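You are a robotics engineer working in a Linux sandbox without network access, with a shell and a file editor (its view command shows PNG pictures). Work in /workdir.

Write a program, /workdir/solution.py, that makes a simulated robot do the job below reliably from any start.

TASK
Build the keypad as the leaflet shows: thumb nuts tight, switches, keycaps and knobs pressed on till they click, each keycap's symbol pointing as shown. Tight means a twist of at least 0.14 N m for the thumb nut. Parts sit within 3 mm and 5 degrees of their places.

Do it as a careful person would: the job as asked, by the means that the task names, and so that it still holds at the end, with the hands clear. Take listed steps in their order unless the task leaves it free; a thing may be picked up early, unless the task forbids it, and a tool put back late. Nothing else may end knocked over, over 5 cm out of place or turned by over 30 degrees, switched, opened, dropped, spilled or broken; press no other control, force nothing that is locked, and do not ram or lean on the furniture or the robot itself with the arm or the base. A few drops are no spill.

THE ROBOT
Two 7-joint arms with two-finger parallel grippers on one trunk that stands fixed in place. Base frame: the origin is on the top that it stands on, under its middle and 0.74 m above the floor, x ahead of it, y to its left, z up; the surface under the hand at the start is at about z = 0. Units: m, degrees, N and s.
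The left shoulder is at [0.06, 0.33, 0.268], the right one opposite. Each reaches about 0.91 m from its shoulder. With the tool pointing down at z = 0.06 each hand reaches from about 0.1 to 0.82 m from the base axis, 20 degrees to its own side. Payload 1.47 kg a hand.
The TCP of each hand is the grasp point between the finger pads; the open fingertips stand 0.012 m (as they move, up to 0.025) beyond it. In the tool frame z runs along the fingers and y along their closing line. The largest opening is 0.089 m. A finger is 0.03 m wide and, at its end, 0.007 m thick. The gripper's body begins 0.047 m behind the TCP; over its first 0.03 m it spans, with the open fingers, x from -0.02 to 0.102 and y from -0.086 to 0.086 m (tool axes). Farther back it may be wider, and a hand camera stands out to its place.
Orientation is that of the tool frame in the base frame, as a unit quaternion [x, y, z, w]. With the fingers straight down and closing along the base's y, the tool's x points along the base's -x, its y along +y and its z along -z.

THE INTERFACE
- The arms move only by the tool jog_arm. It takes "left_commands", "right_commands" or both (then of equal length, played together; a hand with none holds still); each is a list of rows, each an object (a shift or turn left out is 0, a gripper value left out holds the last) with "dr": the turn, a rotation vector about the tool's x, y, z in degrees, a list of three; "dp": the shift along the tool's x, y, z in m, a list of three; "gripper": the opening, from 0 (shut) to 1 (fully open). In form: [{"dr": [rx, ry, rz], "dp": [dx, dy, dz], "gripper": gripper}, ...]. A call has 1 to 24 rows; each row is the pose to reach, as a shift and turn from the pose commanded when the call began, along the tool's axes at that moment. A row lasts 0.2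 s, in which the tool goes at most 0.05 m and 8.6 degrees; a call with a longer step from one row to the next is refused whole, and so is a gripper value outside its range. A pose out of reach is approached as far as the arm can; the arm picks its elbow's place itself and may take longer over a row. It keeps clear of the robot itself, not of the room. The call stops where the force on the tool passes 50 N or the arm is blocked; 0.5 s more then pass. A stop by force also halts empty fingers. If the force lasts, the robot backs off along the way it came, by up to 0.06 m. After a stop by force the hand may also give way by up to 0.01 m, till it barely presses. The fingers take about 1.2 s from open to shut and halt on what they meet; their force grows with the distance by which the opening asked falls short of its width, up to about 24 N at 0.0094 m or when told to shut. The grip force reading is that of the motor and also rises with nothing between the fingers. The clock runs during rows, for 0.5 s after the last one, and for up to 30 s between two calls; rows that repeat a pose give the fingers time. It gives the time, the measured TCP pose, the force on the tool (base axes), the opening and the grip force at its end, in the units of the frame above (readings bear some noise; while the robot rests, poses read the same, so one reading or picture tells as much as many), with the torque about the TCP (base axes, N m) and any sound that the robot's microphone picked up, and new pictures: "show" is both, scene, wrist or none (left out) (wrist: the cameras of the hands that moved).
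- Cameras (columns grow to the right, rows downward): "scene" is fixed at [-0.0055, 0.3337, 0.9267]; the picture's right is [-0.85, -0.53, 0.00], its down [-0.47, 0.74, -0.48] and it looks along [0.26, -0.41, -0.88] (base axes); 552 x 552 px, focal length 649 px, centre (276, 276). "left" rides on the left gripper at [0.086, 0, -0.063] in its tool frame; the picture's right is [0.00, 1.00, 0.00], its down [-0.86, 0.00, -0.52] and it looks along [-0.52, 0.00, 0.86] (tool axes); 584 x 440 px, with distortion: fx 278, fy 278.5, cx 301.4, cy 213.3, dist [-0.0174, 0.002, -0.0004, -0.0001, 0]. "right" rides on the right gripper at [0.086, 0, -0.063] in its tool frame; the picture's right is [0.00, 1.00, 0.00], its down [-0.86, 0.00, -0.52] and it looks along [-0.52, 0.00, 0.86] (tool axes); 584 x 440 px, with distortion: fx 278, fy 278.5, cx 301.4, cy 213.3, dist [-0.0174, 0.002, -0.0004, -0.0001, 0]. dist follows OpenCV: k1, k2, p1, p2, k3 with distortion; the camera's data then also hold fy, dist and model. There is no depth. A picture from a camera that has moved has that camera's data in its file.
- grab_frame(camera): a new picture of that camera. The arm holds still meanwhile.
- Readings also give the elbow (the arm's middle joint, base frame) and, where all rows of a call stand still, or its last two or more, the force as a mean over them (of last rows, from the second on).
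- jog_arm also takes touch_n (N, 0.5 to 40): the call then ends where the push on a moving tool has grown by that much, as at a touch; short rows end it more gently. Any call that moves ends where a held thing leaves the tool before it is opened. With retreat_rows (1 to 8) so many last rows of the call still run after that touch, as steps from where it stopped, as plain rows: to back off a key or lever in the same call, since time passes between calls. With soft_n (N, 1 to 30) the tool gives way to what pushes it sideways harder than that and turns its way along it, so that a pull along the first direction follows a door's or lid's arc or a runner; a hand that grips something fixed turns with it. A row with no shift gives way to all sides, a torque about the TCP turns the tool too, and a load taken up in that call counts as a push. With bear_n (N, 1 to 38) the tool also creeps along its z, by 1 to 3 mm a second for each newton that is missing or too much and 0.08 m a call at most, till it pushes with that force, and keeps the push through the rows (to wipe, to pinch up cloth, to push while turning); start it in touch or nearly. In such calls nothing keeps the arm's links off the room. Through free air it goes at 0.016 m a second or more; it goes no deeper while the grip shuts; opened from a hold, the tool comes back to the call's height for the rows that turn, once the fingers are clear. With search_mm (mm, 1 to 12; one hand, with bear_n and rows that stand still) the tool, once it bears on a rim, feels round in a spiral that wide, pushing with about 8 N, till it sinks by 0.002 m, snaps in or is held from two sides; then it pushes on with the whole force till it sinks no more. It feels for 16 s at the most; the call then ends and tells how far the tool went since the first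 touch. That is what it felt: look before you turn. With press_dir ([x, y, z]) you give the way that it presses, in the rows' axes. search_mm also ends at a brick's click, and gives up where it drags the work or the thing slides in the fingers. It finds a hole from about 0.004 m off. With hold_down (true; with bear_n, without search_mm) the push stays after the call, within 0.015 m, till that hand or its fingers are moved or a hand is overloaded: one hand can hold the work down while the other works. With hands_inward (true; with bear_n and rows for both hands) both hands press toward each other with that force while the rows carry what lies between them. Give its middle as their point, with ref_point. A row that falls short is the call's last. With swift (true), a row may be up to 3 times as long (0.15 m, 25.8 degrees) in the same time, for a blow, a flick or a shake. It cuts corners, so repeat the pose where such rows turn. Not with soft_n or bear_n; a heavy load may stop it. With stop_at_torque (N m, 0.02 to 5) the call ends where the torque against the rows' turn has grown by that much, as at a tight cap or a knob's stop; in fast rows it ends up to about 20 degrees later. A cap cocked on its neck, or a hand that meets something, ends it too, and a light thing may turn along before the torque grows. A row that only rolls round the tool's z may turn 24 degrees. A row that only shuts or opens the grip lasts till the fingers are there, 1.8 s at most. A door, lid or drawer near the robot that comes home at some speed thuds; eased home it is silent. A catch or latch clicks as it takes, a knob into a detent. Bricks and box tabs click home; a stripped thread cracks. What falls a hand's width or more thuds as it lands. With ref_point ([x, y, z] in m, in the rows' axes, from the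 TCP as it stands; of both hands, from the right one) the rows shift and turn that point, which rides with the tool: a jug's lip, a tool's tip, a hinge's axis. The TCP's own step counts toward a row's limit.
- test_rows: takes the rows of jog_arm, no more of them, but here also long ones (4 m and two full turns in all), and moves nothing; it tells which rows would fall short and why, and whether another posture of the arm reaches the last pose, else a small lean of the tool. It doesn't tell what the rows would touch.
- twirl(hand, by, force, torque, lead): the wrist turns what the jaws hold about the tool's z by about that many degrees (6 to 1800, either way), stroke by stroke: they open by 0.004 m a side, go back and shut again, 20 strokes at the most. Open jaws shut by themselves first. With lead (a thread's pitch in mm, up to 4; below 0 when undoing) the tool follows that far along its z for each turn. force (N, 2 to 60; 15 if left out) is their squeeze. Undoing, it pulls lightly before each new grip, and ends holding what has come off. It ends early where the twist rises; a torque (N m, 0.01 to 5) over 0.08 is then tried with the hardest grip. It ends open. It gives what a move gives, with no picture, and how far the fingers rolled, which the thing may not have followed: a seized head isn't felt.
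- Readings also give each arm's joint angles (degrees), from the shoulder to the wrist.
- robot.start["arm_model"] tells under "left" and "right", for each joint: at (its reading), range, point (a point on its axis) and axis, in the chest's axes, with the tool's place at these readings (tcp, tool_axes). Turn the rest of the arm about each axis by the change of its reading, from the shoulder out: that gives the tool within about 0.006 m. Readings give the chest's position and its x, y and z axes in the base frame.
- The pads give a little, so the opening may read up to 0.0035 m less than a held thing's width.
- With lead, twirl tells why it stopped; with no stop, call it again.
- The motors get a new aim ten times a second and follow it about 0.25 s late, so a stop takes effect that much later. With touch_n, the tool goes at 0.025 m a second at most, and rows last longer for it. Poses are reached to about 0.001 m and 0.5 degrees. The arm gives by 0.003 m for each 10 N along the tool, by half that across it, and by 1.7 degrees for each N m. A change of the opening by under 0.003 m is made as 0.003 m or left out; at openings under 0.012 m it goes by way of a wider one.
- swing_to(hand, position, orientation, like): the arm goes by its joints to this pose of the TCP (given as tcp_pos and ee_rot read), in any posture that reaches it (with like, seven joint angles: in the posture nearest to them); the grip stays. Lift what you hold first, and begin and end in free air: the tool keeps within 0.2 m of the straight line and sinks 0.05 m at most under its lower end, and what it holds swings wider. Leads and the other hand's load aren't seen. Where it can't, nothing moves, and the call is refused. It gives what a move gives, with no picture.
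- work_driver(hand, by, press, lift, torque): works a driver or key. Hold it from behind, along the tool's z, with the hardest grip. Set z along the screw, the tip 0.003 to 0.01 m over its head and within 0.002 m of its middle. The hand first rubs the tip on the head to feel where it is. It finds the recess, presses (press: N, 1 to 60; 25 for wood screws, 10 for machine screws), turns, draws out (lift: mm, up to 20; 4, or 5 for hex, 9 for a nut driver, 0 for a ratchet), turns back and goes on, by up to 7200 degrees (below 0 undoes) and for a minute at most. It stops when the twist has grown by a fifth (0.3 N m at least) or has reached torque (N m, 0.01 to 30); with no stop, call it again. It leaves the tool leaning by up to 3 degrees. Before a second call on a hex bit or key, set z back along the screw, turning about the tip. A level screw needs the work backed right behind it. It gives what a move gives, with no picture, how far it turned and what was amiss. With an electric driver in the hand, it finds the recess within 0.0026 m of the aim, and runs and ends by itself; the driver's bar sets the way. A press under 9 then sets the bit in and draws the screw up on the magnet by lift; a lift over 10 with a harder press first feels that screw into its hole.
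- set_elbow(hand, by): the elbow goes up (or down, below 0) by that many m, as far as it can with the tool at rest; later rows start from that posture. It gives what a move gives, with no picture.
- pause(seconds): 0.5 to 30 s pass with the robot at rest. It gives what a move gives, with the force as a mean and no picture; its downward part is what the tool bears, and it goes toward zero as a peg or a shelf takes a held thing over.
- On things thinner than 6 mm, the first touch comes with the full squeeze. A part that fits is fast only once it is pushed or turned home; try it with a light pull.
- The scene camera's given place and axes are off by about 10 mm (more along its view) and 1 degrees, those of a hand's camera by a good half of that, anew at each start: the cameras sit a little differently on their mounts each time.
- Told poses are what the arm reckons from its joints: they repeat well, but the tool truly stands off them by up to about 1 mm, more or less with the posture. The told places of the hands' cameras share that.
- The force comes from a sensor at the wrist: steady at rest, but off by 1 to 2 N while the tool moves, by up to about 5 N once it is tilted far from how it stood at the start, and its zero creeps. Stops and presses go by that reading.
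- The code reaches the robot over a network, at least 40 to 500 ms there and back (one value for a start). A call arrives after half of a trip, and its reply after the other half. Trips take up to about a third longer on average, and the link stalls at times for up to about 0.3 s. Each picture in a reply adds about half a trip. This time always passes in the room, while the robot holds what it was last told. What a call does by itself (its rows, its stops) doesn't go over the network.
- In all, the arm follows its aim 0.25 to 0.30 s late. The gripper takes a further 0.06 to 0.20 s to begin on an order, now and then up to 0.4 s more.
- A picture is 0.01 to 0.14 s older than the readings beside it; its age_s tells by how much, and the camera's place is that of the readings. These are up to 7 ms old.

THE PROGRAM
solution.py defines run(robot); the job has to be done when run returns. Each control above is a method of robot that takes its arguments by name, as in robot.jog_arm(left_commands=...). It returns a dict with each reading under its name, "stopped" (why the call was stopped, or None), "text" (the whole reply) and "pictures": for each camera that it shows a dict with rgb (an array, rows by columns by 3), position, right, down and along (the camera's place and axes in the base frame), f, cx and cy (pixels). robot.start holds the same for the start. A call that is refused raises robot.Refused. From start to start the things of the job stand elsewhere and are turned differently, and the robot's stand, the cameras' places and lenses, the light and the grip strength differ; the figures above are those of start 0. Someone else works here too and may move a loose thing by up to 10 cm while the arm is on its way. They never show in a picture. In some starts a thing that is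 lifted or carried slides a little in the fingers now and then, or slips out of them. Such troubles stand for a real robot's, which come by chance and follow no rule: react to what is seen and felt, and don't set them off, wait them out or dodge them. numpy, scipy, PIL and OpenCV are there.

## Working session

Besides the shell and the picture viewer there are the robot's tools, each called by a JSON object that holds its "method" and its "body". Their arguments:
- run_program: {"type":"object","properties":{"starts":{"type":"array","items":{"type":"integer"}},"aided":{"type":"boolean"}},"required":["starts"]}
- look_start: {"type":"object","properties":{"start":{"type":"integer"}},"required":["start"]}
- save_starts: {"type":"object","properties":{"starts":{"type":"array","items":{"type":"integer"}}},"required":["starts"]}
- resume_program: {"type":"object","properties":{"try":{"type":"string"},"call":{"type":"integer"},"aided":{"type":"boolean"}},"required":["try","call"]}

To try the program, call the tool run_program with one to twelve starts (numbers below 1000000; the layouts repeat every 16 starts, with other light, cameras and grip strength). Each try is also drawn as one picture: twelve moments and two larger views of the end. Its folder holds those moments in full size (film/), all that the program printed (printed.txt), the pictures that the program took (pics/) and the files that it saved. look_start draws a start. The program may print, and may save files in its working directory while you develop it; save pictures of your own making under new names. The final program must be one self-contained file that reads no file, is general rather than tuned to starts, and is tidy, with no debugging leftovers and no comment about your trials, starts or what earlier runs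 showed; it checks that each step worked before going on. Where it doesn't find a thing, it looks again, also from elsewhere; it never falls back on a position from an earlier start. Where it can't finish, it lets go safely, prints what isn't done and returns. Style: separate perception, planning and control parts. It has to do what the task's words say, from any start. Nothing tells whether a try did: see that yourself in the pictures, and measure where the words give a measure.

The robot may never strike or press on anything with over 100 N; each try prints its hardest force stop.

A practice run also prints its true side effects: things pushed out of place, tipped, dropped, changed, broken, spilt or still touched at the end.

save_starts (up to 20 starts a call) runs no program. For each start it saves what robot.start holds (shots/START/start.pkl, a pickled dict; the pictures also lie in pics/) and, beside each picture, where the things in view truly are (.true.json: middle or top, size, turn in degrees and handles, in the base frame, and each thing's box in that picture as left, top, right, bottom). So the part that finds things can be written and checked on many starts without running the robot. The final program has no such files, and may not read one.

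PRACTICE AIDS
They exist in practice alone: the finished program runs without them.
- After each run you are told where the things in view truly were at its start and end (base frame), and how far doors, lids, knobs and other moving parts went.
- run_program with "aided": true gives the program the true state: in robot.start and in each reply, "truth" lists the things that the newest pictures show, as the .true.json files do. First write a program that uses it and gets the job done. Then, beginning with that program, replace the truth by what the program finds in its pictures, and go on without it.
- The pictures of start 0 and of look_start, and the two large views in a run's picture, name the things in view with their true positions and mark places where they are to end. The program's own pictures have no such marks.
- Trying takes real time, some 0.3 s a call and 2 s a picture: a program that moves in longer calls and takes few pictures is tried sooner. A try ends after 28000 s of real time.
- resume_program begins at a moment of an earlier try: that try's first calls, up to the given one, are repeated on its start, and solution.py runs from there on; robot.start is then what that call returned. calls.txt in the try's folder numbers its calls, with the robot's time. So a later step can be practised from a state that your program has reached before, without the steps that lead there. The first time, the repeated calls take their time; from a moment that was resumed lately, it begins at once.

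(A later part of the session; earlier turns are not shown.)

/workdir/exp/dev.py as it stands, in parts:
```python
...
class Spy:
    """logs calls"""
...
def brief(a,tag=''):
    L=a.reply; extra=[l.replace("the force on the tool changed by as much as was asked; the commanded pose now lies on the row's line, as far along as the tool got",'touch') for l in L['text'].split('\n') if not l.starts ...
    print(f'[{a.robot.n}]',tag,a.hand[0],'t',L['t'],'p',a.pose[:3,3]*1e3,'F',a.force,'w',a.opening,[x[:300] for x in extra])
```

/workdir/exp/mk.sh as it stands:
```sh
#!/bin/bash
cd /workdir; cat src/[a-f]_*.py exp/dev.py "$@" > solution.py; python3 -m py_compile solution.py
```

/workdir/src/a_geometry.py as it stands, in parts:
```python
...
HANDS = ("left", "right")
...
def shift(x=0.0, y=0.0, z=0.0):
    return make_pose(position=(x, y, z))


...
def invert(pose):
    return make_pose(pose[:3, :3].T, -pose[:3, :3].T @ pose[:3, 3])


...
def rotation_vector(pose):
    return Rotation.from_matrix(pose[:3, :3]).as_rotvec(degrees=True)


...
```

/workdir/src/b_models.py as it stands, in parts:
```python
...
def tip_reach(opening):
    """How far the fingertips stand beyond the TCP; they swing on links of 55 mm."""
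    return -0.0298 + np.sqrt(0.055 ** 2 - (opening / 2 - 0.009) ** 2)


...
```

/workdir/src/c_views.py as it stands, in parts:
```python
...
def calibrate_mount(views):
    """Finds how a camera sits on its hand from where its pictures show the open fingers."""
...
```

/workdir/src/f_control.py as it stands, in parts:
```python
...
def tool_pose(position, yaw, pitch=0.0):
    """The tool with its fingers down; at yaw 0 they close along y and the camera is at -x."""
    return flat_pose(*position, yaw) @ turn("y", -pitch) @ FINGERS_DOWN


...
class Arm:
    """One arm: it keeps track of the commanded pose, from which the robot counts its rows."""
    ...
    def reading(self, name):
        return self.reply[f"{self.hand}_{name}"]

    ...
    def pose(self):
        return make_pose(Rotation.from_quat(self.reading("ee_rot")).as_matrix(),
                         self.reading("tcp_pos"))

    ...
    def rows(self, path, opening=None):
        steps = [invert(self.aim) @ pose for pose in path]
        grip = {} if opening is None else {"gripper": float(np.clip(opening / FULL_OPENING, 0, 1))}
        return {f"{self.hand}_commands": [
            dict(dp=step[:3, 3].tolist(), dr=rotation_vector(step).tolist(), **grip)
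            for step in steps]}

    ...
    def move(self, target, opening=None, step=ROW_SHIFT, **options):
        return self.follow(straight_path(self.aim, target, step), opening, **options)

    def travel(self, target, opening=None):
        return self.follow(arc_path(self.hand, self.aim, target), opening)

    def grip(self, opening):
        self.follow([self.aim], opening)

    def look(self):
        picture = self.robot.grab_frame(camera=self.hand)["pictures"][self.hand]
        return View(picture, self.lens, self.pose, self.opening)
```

View /workdir/v/a.png

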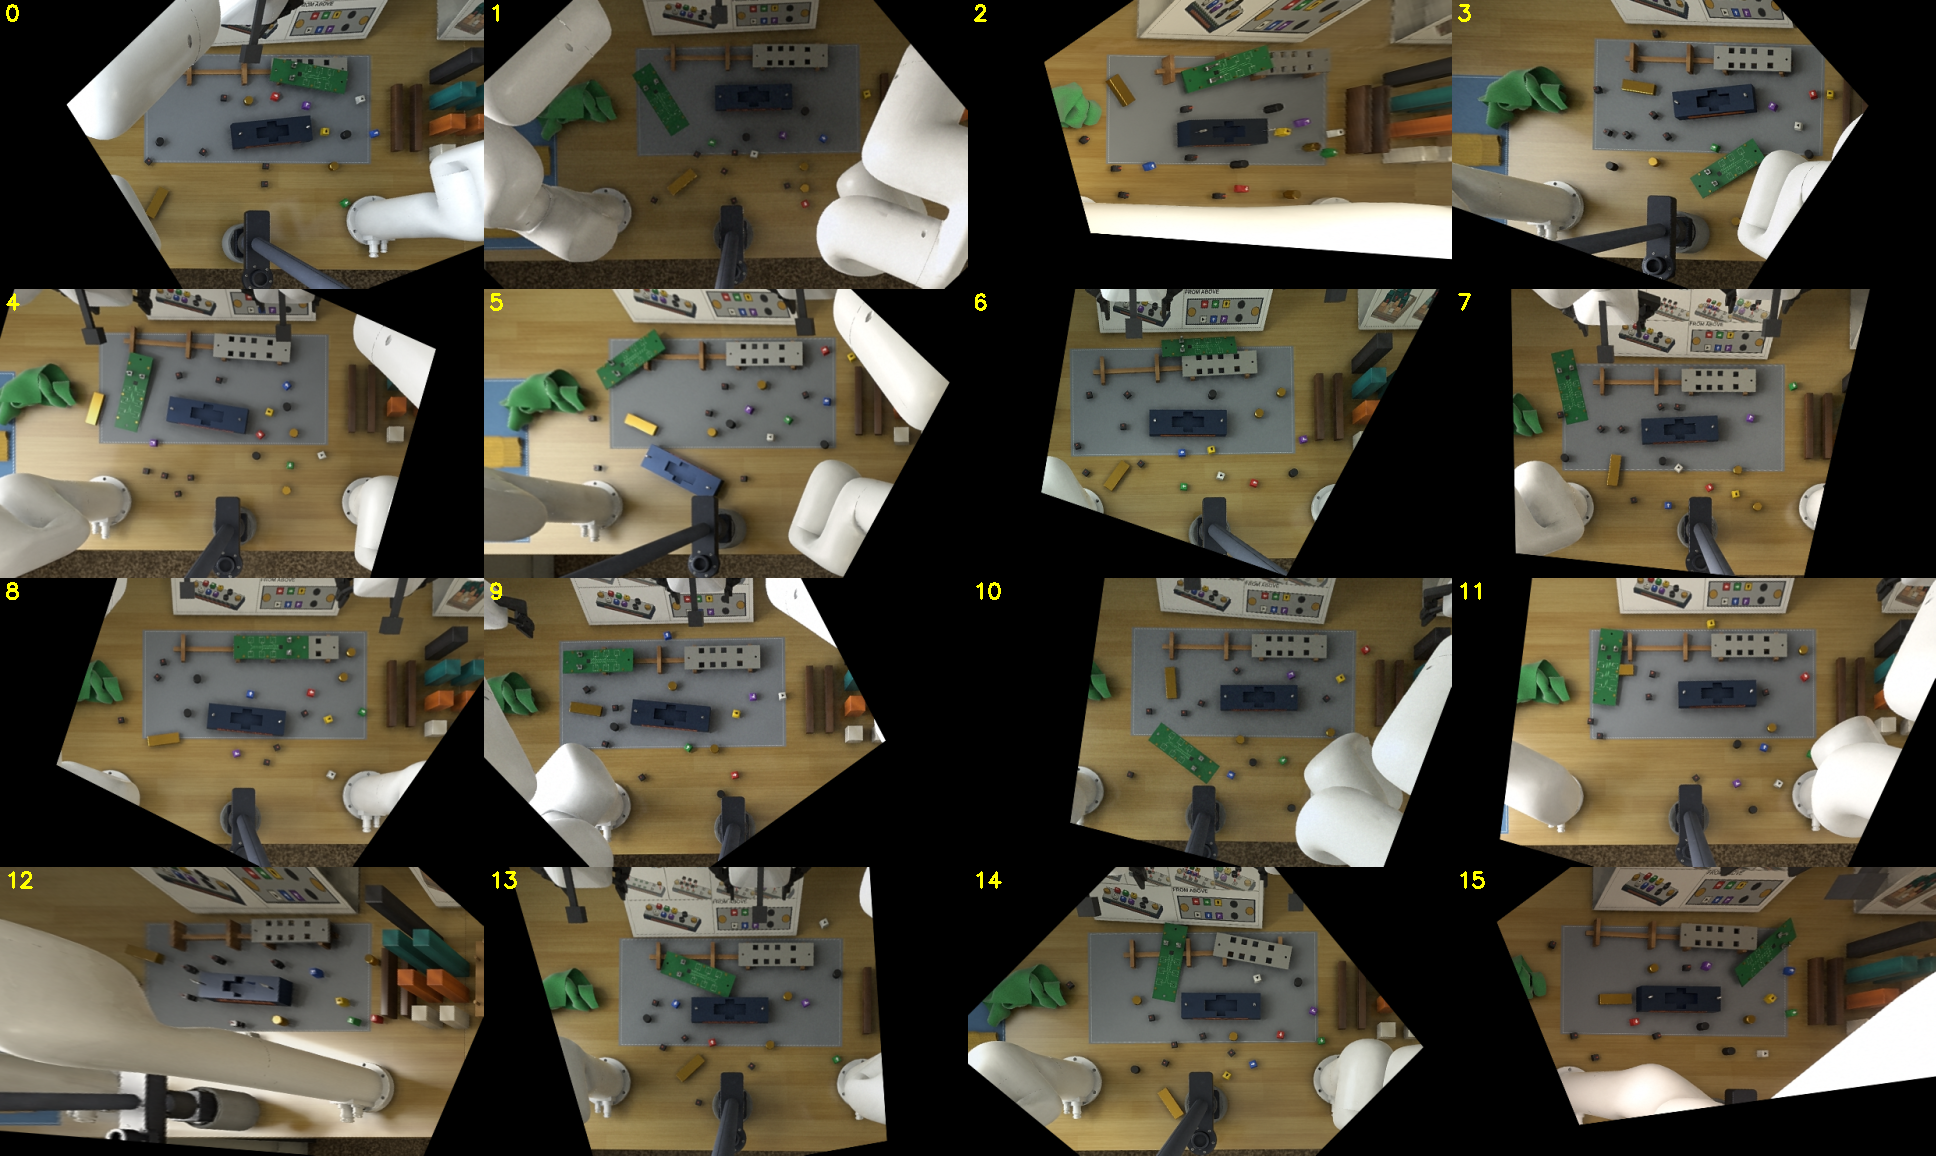

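```bash
cd /workdir && cat > exp/m10.py <<'E'
def run(robot):
    robot=Spy(robot); arms={h:Arm(robot,h) for h in HANDS}; a=arms['left']; r=arms['right']
    r.travel(tool_pose((0.3,-0.5,0.3),240)); V=[]
    for p,yaw in [((0.36,0.25,0.22),30),((0.24,0.14,0.22),100),((0.22,0.22,0.24),180)]:
        a.travel(tool_pose(p,yaw)); V.append(a.look())
    print('cal',calibrate_mount(V))
    def near(name,p): 
        T=[t for t in robot.truth if name in t['name'] and np.hypot(t['centre'][0]-p[0],t['centre'][1]-p[1])<0.05]; return T[0] if T else None
    def photos(p,yaw,tag):
        a.grip(0.089)
        for pitch,d,tip in ((0,0.01,0.022),(22,0.055,0.006)):
            T=tool_pose((0,0,0),yaw,pitch); tipp=T[:3,:3]@[0.015,0,0.012]; cam=T[:3,:3]@[0.086,0,-0.063]
            f=np.array([np.cos(np.radians(yaw)),np.sin(np.radians(yaw)),0])
            pos=np.array([p[0],p[1],0])-f*d-cam*[1,1,0]; pos[2]=tip-tipp[2]
            a.travel(shift(z=0.05)@tool_pose(pos,yaw,pitch)); a.move(tool_pose(pos,yaw,pitch),touch_n=3); v=a.look(); print(tag,'view',v.index,near(tag.split()[0],p)); a.move(shift(z=0.06)@a.aim)
    # descent errors
    for rep in range(2):
        a.travel(tool_pose((0.33,0.2,0.12),150)); a.move(tool_pose((0.33,0.2,0.07),150)); E=[]
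        for k in range(8): a.aim_samples=1000; b=a.aim; T=shift(z=-0.002)@b; a.reply=robot.jog_arm(**a.rows([T])); a.aim=T; E.append(np.r_[(a.pose[:3,3]-T[:3,3])*1e3,rotation_vector(a.pose@invert(T))])
        print(np.array(E).T)
    spots=[(0.44,0.22),(0.40,0.16),(0.36,0.24),(0.33,0.17)]
    for (name,kind,p,yaw,w,hc),spot in zip([('switch','switch',(0.264,0.062),92,0.0156,0.0075),('keycap','purple',(0.366,-0.213),115,0.018,0.006),('nut','nut',(0.197,-0.084),100,0.022,0.007),('knob','knob',(0.139,-0.117),150,0.02,0.008)],spots):
        if name!='knob': 
            for k in range(3):
                a.grip(w+0.014); pitch,pitch2=((0,0),(14,-64),(14,-64))[k]; u=0 if k==0 else -0.007; v0=0.003 if k==0 else 0.0005
                G=lambda p,yaw,pitch,z: tool_pose((*p,z),yaw,pitch)@shift(-u,0,v0-tip_reach(w))
                a.travel(shift(z=0.06)@G(p,yaw,pitch,hc)); a.move(G(p,yaw,pitch,hc),touch_n=3); a.grip(0); brief(a,'grip'); a.move(shift(z=0.06)@a.aim)
                a.travel(G(spot,160,pitch2,0.07)); a.move(G(spot,160,pitch2,0.003),step=0.004,touch_n=2); brief(a,'down'); a.grip(w+0.014); a.move(shift(z=0.07)@a.aim)
                a.travel(tool_pose((*spot,0.1),160)); a.look(); t=near(name,spot); print(k,t)
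                p=t['centre'][:2] if t else spot; yaw=160; hc=t['centre'][2] if t else 0.008
                photos(p,160 if k!=1 else 110,name+' %d'%k)
        else:
            for k in range(3):
                a.grip(w+0.014); pitch,pitch2=((0,0),(14,-64),(14,-64))[k]; u=0 if k==0 else -0.007; v0=0.003 if k==0 else 0.0005
                G=lambda p,yaw,pitch,z: tool_pose((*p,z),yaw,pitch)@shift(-u,0,v0-tip_reach(w))
                a.travel(shift(z=0.06)@G(p,yaw,pitch,hc)); a.move(G(p,yaw,pitch,hc),touch_n=3); a.grip(0); brief(a,'grip'); a.move(shift(z=0.06)@a.aim)
                a.travel(G(spot,160,pitch2,0.07)); a.move(G(spot,160,pitch2,0.003),step=0.004,touch_n=2); brief(a,'down'); a.grip(w+0.014); a.move(shift(z=0.07)@a.aim)
                a.travel(tool_pose((*spot,0.1),160)); a.look(); t=near(name,spot); print(k,t)
                p=t['centre'][:2] if t else spot; yaw=160; hc=t['centre'][2] if t else 0.009
                photos(p,160 if k!=1 else 110,name+' %d'%k)
E
exp/mk.sh exp/m10.py
```

```text
(no output)
```

{"method": "run_program", "body": {"starts": [10], "aided": true}}

```text
start 10: the program ran to its end; ended at 309 s after 268 calls; force stops 0; side effects: none; picture: runs/019_start10/film.png
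truly, at the start (base frame, m): keypad case middle [0.304, -0.13, 0.017], turned -89.0 degrees; brass weight middle [0.341, 0.097, 0.005], turned 5.0 degrees; circuit board middle [0.161, 0.061, 0.01], turned -126.0 degrees; switch plate middle [0.435, -0.205, 0.016], turned -90.0 degrees; thumb nut middle [0.219, -0.315, 0.007], turned -77.0 degrees; thumb nut middle [0.197, -0.084, 0.007], turned -128.0 degrees; key switch middle [0.306, -0.304, 0.008], turned -48.0 degrees; key switch middle [0.374, -0.072, 0.008], turned -44.0 degrees; key switch middle [0.264, 0.062, 0.008], turned -88.0 degrees; key switch middle [0.29, 0.018, 0.008], turned -114.0 degrees; key switch middle [0.104, 0.198, 0.008], turned 161.0 degrees; key switch middle [0.267, 0.152, 0.008], turned 1.0 degrees; red keycap middle [0.433, -0.404, 0.006], turned 35.0 degrees; green keycap middle [0.145, -0.195, 0.006], turned 129.0 degrees; yellow keycap middle [0.358, -0.34, 0.006], turned -61.0 degrees; white keycap middle [0.199, -0.406, 0.006], turned 21.0 degrees
truly, at the end (base frame, m): keypad case middle [0.304, -0.13, 0.017], turned -89.0 degrees; brass weight middle [0.341, 0.097, 0.005], turned 5.0 degrees; circuit board middle [0.161, 0.061, 0.01], turned -126.0 degrees; switch plate middle [0.435, -0.205, 0.016], turned -90.0 degrees; thumb nut middle [0.219, -0.315, 0.007], turned -77.0 degrees; thumb nut middle [0.197, -0.084, 0.007], turned -128.0 degrees; key switch middle [0.306, -0.304, 0.008], turned -48.0 degrees; key switch middle [0.374, -0.072, 0.008], turned -44.0 degrees; key switch middle [0.441, 0.222, 0.007], turned 158.0 degrees; key switch middle [0.29, 0.018, 0.008], turned -114.0 degrees; key switch middle [0.267, 0.152, 0.008], turned 1.0 degrees; red keycap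 middle [0.433, -0.404, 0.006], turned 35.0 degrees; green keycap middle [0.145, -0.195, 0.006], turned 129.0 degrees; yellow keycap middle [0.358, -0.34, 0.006], turned -61.0 degrees; white keycap middle [0.199, -0.406, 0.006], turned 21.0 degrees; blue keycap middle [0.107, -0.061, 0.006], turned 154.0 degrees
roached as far as the arm can: row 2 (row 2: the arm would meet the robot's body; short by 0.005 m and 0.0 degrees)"]
1 None
keycap 1 view 16 None
keycap 1 view 17 None
[132] grip l t 183.5 p [411.9 155.2  29.8] F [ 0.  -0.2  0.2] w 0.0 []
[135] down l t 190.7 p [380.5 167.6  38.4] F [-0.2 -0.5  0.5] w 0.0 ["left hand out of reach, approached as far as the arm can: row 14 (row 14: the arm would meet the robot's body; short by 0.006 m and 0.0 degrees)"]
2 None
keycap 2 view 19 None
keycap 2 view 20 None
[152] grip l t 205.8 p [380.2 167.2  78.6] F [-0.5 -0.5  0.7] w 0.0 []
[155] down l t 208.3 p [380.2 167.2  78.6] F [-0.4 -0.4  0.8] w 0.0 ["left hand out of reach, approached as far as the arm can: row 1 (row 1: the arm would meet the robot's body; short by 0.004 m and 2.0 degrees)"]
0 None
nut 0 view 22 None
nut 0 view 23 None
[172] grip l t 223.3 p [380.2 167.2  78.6] F [-0.4 -0.5  0.7] w 0.0 []
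[175] down l t 226.0 p [379.7 169.6  77.4] F [-0.5 -0.1  0.9] w 0.0 ["left hand out of reach, approached as far as the arm can: row 2 (row 2: the arm would meet the robot's body; short by 0.005 m and 0.0 degrees)"]
1 None
nut 1 view 25 None
nut 1 view 26 None
[192] grip l t 241.5 p [378.7 169.9  77.5] F [-0.5 -0.2  1. ] w 0.0 []
[195] down l t 244.0 p [378.7 169.9  77.5] F [-0.5 -0.1  0.9] w 0.0 ["left hand out of reach, approached as far as the arm can: row 1 (row 1: the arm would meet the robot's body; short by 0.004 m and 0.0 degrees)"]
2 None
nut 2 view 28 None
nut 2 view 29 None
[212] grip l t 258.9 p [378.3 168.1  77.1] F [-0.4 -0.4  1.2] w 0.0 []
[215] down l t 261.4 p [378.3 168.1  77.1] F [-0.3 -0.4  1.1] w 0.0 ["left hand out of reach, approached as far as the arm can: row 1 (row 1: the arm would meet the robot's body; short by 0.004 m and 3.0 degrees)"]
0 None
knob 0 view 31 None
knob 0 view 32 None
[232] grip l t 276.4 p [378.3 168.1  76.8] F [-0.4 -0.4  1. ] w 0.0 []
[235] down l t 280.3 p [359.3 170.6  61.1] F [-0.3 -0.5  0.9] w 0.0 ["left hand out of reach, approached as far as the arm can: row 8 (row 8: the arm would meet the robot's body; short by 0.007 m and 0.0 degrees)"]
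1 None
knob 1 view 34 None
knob 1 view 35 None
[252] grip l t 295.3 p [358.6 170.9  65.6] F [-0.6 -0.5  0.7] w 0.0 []
[255] down l t 298.4 p [351.7 172.3  59.6] F [-0.5 -0.3  1. ] w 0.0 ["left hand out of reach, approached as far as the arm can: row 4 (row 4: the arm would meet the robot's body; short by 0.006 m and 0.0 degrees)"]
2 None
knob 2 view 37 None
knob 2 view 38 None
```

```bash
cd /workdir && cat runs/019*/printed.txt | sed -e "s/'size': \[[^]]*\], //; s/{'name': //" | cut -c1-190 | grep -v view | head -52
```

```text
cal 0.9457753081758078
[[-0.58 -0.58 -0.78 -0.88 -0.18 -0.28 -0.68 -0.48]
 [ 0.52  0.62  0.92  0.72  0.72  0.42  0.52  0.72]
 [-0.37 -0.27 -0.57 -0.57  0.13  0.03 -0.27 -0.27]
 [ 0.04 -0.1   0.04  0.04 -0.1   0.04  0.04 -0.1 ]
 [ 0.17  0.08  0.17  0.17  0.08  0.17  0.17  0.08]
 [ 0.08  0.08  0.08  0.08  0.08  0.08  0.08  0.08]]
[[-0.29 -0.39 -0.19 -0.09 -0.19 -0.19 -0.39 -0.29]
 [ 0.02  0.12  0.22  0.02 -0.08  0.12 -0.28  0.02]
 [-0.2  -0.4  -0.5  -0.6   0.2   0.1  -0.1   0.1 ]
 [ 0.05 -0.09  0.05  0.05 -0.09  0.05  0.05 -0.09]
 [ 0.18  0.1   0.18  0.18  0.1   0.18  0.18  0.1 ]
 [ 0.08  0.08  0.08  0.08  0.08  0.08  0.08  0.08]]
[32] grip l t 42.2 p [264.1  62.1  29.8] F [-0.1  0.2  1.6] w 0.0143 []
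[35] down l t 50.0 p [440.  220.7  29.7] F [-0.5  0.2  1.2] w 0.0143 ['stopped in row 17 (left hand): touch']
0 'key switch', 'centre': [0.441, 0.221, 0.008], 'yaw': -20.0, 'tilt': 0, 'foot_top_z': [0.0, 0.015]}
[52] grip l t 72.2 p [452.6 216.7  30.3] F [-0.3  0.1  0.3] w 0.0136 []
[55] down l t 82.7 p [422.8 226.9  25.6] F [-0.4 -0.3  1.7] w 0.0136 ['stopped in row 17 (left hand): touch']
1 'key switch', 'centre': [0.442, 0.22, 0.008], 'yaw': -20.0, 'tilt': 74, 'foot_top_z': [-0.001, 0.018]}
[72] grip l t 98.0 p [422.2 226.3  69.1] F [-0.2 -0.7  1. ] w 0.0 []
[75] down l t 102.5 p [421.5 226.9  34.9] F [-0.7 -0.4  1.3] w 0.0 ['stopped in row 11 (left hand): touch']
2 'key switch', 'centre': [0.441, 0.222, 0.007], 'yaw': 158.0, 'tilt': 102, 'foot_top_z': [-0.002, 0.016]}
[92] grip l t 120.7 p [ 390.6 -169.3   83.9] F [-0.2  0.2  0.1] w 0.0 []
[95] down l t 128.1 p [400.5 159.9  24.8] F [-0.4 -0.1  0.3] w 0.0 []
0 None
[112] grip l t 150.8 p [411.8 156.   30.2] F [-0.2 -0.2  0.4] w 0.0 []
[115] down l t 156.2 p [384.  165.5  85. ] F [-0.4 -0.3  0.8] w 0.0 ["left hand out of reach, approached as far as the arm can: row 2 (row 2: the arm would meet the robot's body; short by 0.
1 None
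[132] grip l t 183.5 p [411.9 155.2  29.8] F [ 0.  -0.2  0.2] w 0.0 []
[135] down l t 190.7 p [380.5 167.6  38.4] F [-0.2 -0.5  0.5] w 0.0 ["left hand out of reach, approached as far as the arm can: row 14 (row 14: the arm would meet the robot's body; short by 
2 None
[152] grip l t 205.8 p [380.2 167.2  78.6] F [-0.5 -0.5  0.7] w 0.0 []
[155] down l t 208.3 p [380.2 167.2  78.6] F [-0.4 -0.4  0.8] w 0.0 ["left hand out of reach, approached as far as the arm can: row 1 (row 1: the arm would meet the robot's body; short by 0.
0 None
[172] grip l t 223.3 p [380.2 167.2  78.6] F [-0.4 -0.5  0.7] w 0.0 []
[175] down l t 226.0 p [379.7 169.6  77.4] F [-0.5 -0.1  0.9] w 0.0 ["left hand out of reach, approached as far as the arm can: row 2 (row 2: the arm would meet the robot's body; short by 0.
1 None
[192] grip l t 241.5 p [378.7 169.9  77.5] F [-0.5 -0.2  1. ] w 0.0 []
[195] down l t 244.0 p [378.7 169.9  77.5] F [-0.5 -0.1  0.9] w 0.0 ["left hand out of reach, approached as far as the arm can: row 1 (row 1: the arm would meet the robot's body; short by 0.
2 None
[212] grip l t 258.9 p [378.3 168.1  77.1] F [-0.4 -0.4  1.2] w 0.0 []
[215] down l t 261.4 p [378.3 168.1  77.1] F [-0.3 -0.4  1.1] w 0.0 ["left hand out of reach, approached as far as the arm can: row 1 (row 1: the arm would meet the robot's body; short by 0.
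0 None
[232] grip l t 276.4 p [378.3 168.1  76.8] F [-0.4 -0.4  1. ] w 0.0 []
[235] down l t 280.3 p [359.3 170.6  61.1] F [-0.3 -0.5  0.9] w 0.0 ["left hand out of reach, approached as far as the arm can: row 8 (row 8: the arm would meet the robot's body; short by 0.
1 None
[252] grip l t 295.3 p [358.6 170.9  65.6] F [-0.6 -0.5  0.7] w 0.0 []
[255] down l t 298.4 p [351.7 172.3  59.6] F [-0.5 -0.3  1. ] w 0.0 ["left hand out of reach, approached as far as the arm can: row 4 (row 4: the arm would meet the robot's body; short by 0.
2 None
```

```bash
cd /workdir && python3 - <<'E'
s=open('exp/m10.py').read()
a=s.index("    # descent errors"); 
s=s[:a]+'''    spots=[(0.375,0.195),(0.33,0.22),(0.285,0.245),(0.25,0.29)]
    J=lambda: print('    J',a.reading('joint angles'))
    for (name,p,yaw,w,hc),spot in zip([('switch',(0.264,0.062),92,0.0156,0.0075),('keycap',(0.366,-0.213),115,0.018,0.006),('nut',(0.197,-0.084),100,0.022,0.007),('knob',(0.139,-0.117),150,0.02,0.008)],spots):
        for k in range(3):
            a.grip(w+0.014); pitch,pitch2=((0,0),(14,-64),(14,-64))[k]; u=0 if k==0 else -0.007; v0=0.003 if k==0 else 0.0005
            G=lambda p,yaw,pitch,z: tool_pose((*p,z),yaw,pitch)@shift(-u,0,v0-tip_reach(w))
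            a.travel(shift(z=0.07)@G(p,yaw,pitch,hc)); a.move(G(p,yaw,pitch,hc),touch_n=3); brief(a,'at'); a.grip(0); brief(a,'grip'); a.move(shift(z=0.07)@a.aim)
            a.travel(G(spot,60,pitch2,0.07)); a.move(G(spot,60,pitch2,0.003),step=0.004,touch_n=2); brief(a,'down'); J(); a.grip(w+0.014); a.move(shift(z=0.07)@a.aim)
            a.travel(tool_pose((*spot,0.1),60)); a.look(); t=near(name,spot); print(k,t); J()
            p=t['centre'][:2] if t else spot; yaw=60; hc=t['centre'][2] if t else 0.008
            photos(p,60,name+' %d'%k)
'''
open('exp/m10.py','w').write(s)
E
exp/mk.sh exp/m10.py
```

```text
(no output)
```

{"method": "run_program", "body": {"starts": [10], "aided": true}}

```text
start 10: the program ran to its end; ended at 409 s after 248 calls; force stops 0; side effects: none; picture: runs/020_start10/film.png
truly, at the start (base frame, m): keypad case middle [0.304, -0.13, 0.017], turned -89.0 degrees; brass weight middle [0.341, 0.097, 0.005], turned 5.0 degrees; circuit board middle [0.161, 0.061, 0.01], turned -126.0 degrees; switch plate middle [0.435, -0.205, 0.016], turned -90.0 degrees; thumb nut middle [0.219, -0.315, 0.007], turned -77.0 degrees; thumb nut middle [0.197, -0.084, 0.007], turned -128.0 degrees; key switch middle [0.306, -0.304, 0.008], turned -48.0 degrees; key switch middle [0.374, -0.072, 0.008], turned -44.0 degrees; key switch middle [0.264, 0.062, 0.008], turned -88.0 degrees; key switch middle [0.29, 0.018, 0.008], turned -114.0 degrees; key switch middle [0.104, 0.198, 0.008], turned 161.0 degrees; key switch middle [0.267, 0.152, 0.008], turned 1.0 degrees; red keycap middle [0.433, -0.404, 0.006], turned 35.0 degrees; green keycap middle [0.145, -0.195, 0.006], turned 129.0 degrees; yellow keycap middle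 [0.358, -0.34, 0.006], turned -61.0 degrees; white keycap middle [0.199, -0.406, 0.006], turned 21.0 degrees
truly, at the end (base frame, m): keypad case middle [0.303, -0.13, 0.017], turned -89.0 degrees; brass weight middle [0.341, 0.097, 0.005], turned 5.0 degrees; circuit board middle [0.161, 0.061, 0.01], turned -126.0 degrees; switch plate middle [0.435, -0.205, 0.016], turned -90.0 degrees; thumb nut middle [0.219, -0.315, 0.007], turned -77.0 degrees; thumb nut middle [0.28, 0.233, 0.007], turned 74.0 degrees; key switch middle [0.306, -0.304, 0.008], turned -48.0 degrees; key switch middle [0.374, -0.072, 0.008], turned -44.0 degrees; key switch middle [0.376, 0.195, 0.007], turned 59.0 degrees; key switch middle [0.29, 0.018, 0.008], turned -114.0 degrees; key switch middle [0.104, 0.198, 0.008], turned 161.0 degrees; key switch middle [0.267, 0.152, 0.008], turned 1.0 degrees; red keycap middle [0.433, -0.404, 0.006], turned 35.0 degrees; green keycap middle [0.145, -0.195, 0.006], turned 129.0 degrees; yellow keycap middle [0.358, -0.34, 0.006], turned -61.0 degrees; white keycap middle [0.199, -0.406, 0.006], turned 21.0 degrees
.022, 0.013], 'yaw': 150.0, 'tilt': 90, 'foot_top_z': [-0.004, 0.026]}
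    J [-100.5, 71.0, 115.7, 166.3, -60.9, 77.2, -53.2]
nut 1 view 25 {'name': 'thumb nut', 'centre': [0.289, 0.244, 0.011], 'size': [0.021, 0.022, 0.013], 'yaw': 150.0, 'tilt': 90, 'foot_top_z': [-0.004, 0.026]}
nut 1 view 26 {'name': 'thumb nut', 'centre': [0.289, 0.244, 0.011], 'size': [0.021, 0.022, 0.013], 'yaw': 150.0, 'tilt': 90, 'foot_top_z': [-0.004, 0.026]}
[171] at l t 283.1 p [282.9 232.9  32.9] F [-0.2  0.   0.4] w 0.0357 []
[172] grip l t 284.6 p [282.6 232.9  33.4] F [-0.5  0.1  1.3] w 0.0211 []
[175] down l t 292.4 p [295.  262.   25.7] F [-0.8  0.3  0.7] w 0.0 ['stopped in row 17 (left hand): touch']
    J [-106.8, 96.3, 69.3, 139.2, -45.3, 82.1, -95.5]
2 {'name': 'thumb nut', 'centre': [0.28, 0.233, 0.007], 'size': [0.021, 0.022, 0.013], 'yaw': 74.0, 'tilt': 180, 'foot_top_z': [0.0, 0.013]}
    J [-100.7, 70.2, 116.0, 166.2, -60.3, 76.5, -53.1]
nut 2 view 28 {'name': 'thumb nut', 'centre': [0.28, 0.233, 0.007], 'size': [0.021, 0.022, 0.013], 'yaw': 74.0, 'tilt': 180, 'foot_top_z': [0.0, 0.013]}
nut 2 view 29 {'name': 'thumb nut', 'centre': [0.28, 0.233, 0.007], 'size': [0.021, 0.022, 0.013], 'yaw': 74.0, 'tilt': 180, 'foot_top_z': [0.0, 0.013]}
[191] at l t 318.3 p [ 138.6 -116.9   29.9] F [-0.6  0.2  0.4] w 0.0335 []
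[192] grip l t 319.8 p [ 138.6 -116.9   30. ] F [-0.6  0.1  0.7] w 0.0201 []
[195] down l t 330.0 p [250.7 290.   29.9] F [-0.4  0.1  0.9] w 0.0195 ['stopped in row 17 (left hand): touch']
    J [46.5, -41.8, -58.2, 180.0, -58.4, 41.6, -73.2]
0 None
    J [44.4, -64.3, -42.7, 177.0, -41.9, 66.4, -77.7]
knob 0 view 31 None
knob 0 view 32 None
[211] at l t 351.5 p [243.6 279.4  30.2] F [-0.1 -0.2  0.4] w 0.0335 []
[212] grip l t 352.9 p [243.5 279.3  30.2] F [-0.3 -0.2  0.5] w 0.0195 []
[215] down l t 360.6 p [259.6 306.6  28.3] F [-1.1  0.4  1.3] w 0.0195 ['stopped in row 17 (left hand): touch']
    J [64.8, -87.8, -111.1, 141.8, -41.5, 85.1, -104.0]
1 None
    J [55.4, -74.3, -53.8, 175.1, -52.7, 77.3, -68.8]
knob 1 view 34 None
knob 1 view 35 None
[231] at l t 383.4 p [244.  278.9  30. ] F [-0.3  0.   0.7] w 0.0341 []
[232] grip l t 384.9 p [244.  278.9  30. ] F [-0.3 -0.1  0.9] w 0.0201 []
[235] down l t 392.7 p [259.2 306.   29.8] F [-0.4  0.   2. ] w 0.0201 ['stopped in row 17 (left hand): touch']
    J [65.2, -86.8, -111.1, 141.9, -40.5, 84.6, -104.5]
2 None
    J [54.1, -74.2, -53.5, 175.6, -52.6, 76.5, -69.5]
knob 2 view 37 None
knob 2 view 38 None
```

```bash
cd /workdir && cat runs/020*/printed.txt | sed -e "s/'size': \[[^]]*\], //; s/{'name': //" | cut -c1-150 | grep -v -e view -e ' at ' | head -32
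```

```text
cal 0.9426184428940424
[12] grip l t 25.3 p [263.5  61.8  29.8] F [-0.2 -0.1  2.2] w 0.0143 []
[15] down l t 32.5 p [375.6 194.8  29.9] F [0.4 0.2 1.2] w 0.0143 ['stopped in row 17 (left hand): touch']
    J [-12.2, 1.7, 34.9, 155.1, -2.0, 23.6, -95.3]
0 'key switch', 'centre': [0.376, 0.195, 0.008], 'yaw': -120.0, 'tilt': 0, 'foot_top_z': [0.0, 0.015]}
    J [-9.3, -13.7, 33.7, 152.6, 11.4, 39.5, -105.5]
[32] grip l t 55.5 p [369.7 184.1  30.5] F [-0.1 -0.2  0.5] w 0.0136 []
[35] down l t 63.5 p [384.1 211.7  25. ] F [-0.7  0.8  1.5] w 0.0136 ['stopped in row 17 (left hand): touch']
    J [-20.0, 33.1, 12.1, 126.0, 41.3, 74.4, -158.8]
1 'key switch', 'centre': [0.374, 0.194, 0.008], 'yaw': -121.0, 'tilt': 74, 'foot_top_z': [-0.001, 0.018]}
    J [-7.9, -13.3, 32.0, 152.5, 11.2, 39.5, -105.3]
[52] grip l t 87.8 p [367.7 182.5  30.2] F [-0.3 -0.1  0.3] w 0.0155 []
[55] down l t 96.0 p [385.  211.8  24.4] F [-0.4  0.6  1.4] w 0.0155 ['stopped in row 17 (left hand): touch']
    J [-18.8, 33.4, 10.8, 125.4, 41.7, 75.1, -159.1]
2 'key switch', 'centre': [0.376, 0.195, 0.007], 'yaw': 59.0, 'tilt': 144, 'foot_top_z': [-0.004, 0.018]}
    J [-6.3, -13.4, 30.5, 152.8, 10.7, 39.3, -104.8]
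[72] grip l t 123.7 p [ 365.3 -213.    28.3] F [-0.3  0.   0. ] w 0.017 []
[75] down l t 132.1 p [330.  219.8  28.7] F [ 0.  -0.3  0.6] w 0.017 ['stopped in row 17 (left hand): touch']
    J [-24.3, -10.0, 51.4, 164.5, 20.3, 23.3, -112.0]
0 None
    J [-15.4, -28.7, 41.2, 161.5, 27.0, 44.4, -117.9]
[92] grip l t 156.1 p [323.1 208.5  30.3] F [-0.1 -0.1  0.3] w 0.0164 []
[95] down l t 161.9 p [339.7 236.7  58.6] F [-0.7  0.1  0.6] w 0.0 ['stopped in row 8 (left hand): the held thing left the tool; the commanded pose is
    J [-23.9, 23.0, 10.9, 135.0, 38.9, 77.8, -160.7]
1 None
    J [-12.0, -27.4, 37.8, 161.7, 24.2, 43.0, -115.6]
[112] grip l t 186.6 p [323.1 209.1  31.3] F [-0.1 -0.3  0.4] w 0.0 []
[115] down l t 194.1 p [339.3 236.6  30.8] F [-0.9  0.1  1.8] w 0.0 ['stopped in row 16 (left hand): touch']
    J [-18.8, 27.6, 6.1, 133.8, 40.6, 75.7, -163.9]
2 None
    J [-7.3, -26.1, 32.6, 162.0, 20.5, 42.0, -112.5]
[132] grip l t 220.4 p [197.7 -84.5  29.2] F [-0.3  0.   0.6] w 0.0217 []
```

```bash
cd /workdir && ls && wc -l src/*.py exp/*.py
```

```text
__pycache__
exp
pics
runs
shots
solution.py
src
start0
v
  171 src/a_geometry.py
  137 src/b_models.py
  220 src/c_views.py
  116 src/f_control.py
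   78 exp/base.py
   59 exp/cal.py
   69 exp/dev.py
   56 exp/fitcore.py
  115 exp/geo1.py
   30 exp/geo2.py
   50 exp/geo3.py
   28 exp/lib.py
   37 exp/m1.py
   26 exp/m10.py
   24 exp/m2.py
   30 exp/m3.py
   13 exp/m4.py
    6 exp/m5.py
   35 exp/m6.py
   26 exp/m7.py
    6 exp/m8.py
   26 exp/m9.py
    9 exp/mont.py
   20 exp/ortho.py
   13 exp/show.py
   28 exp/t1.py
   13 exp/vw.py
 1441 total
```

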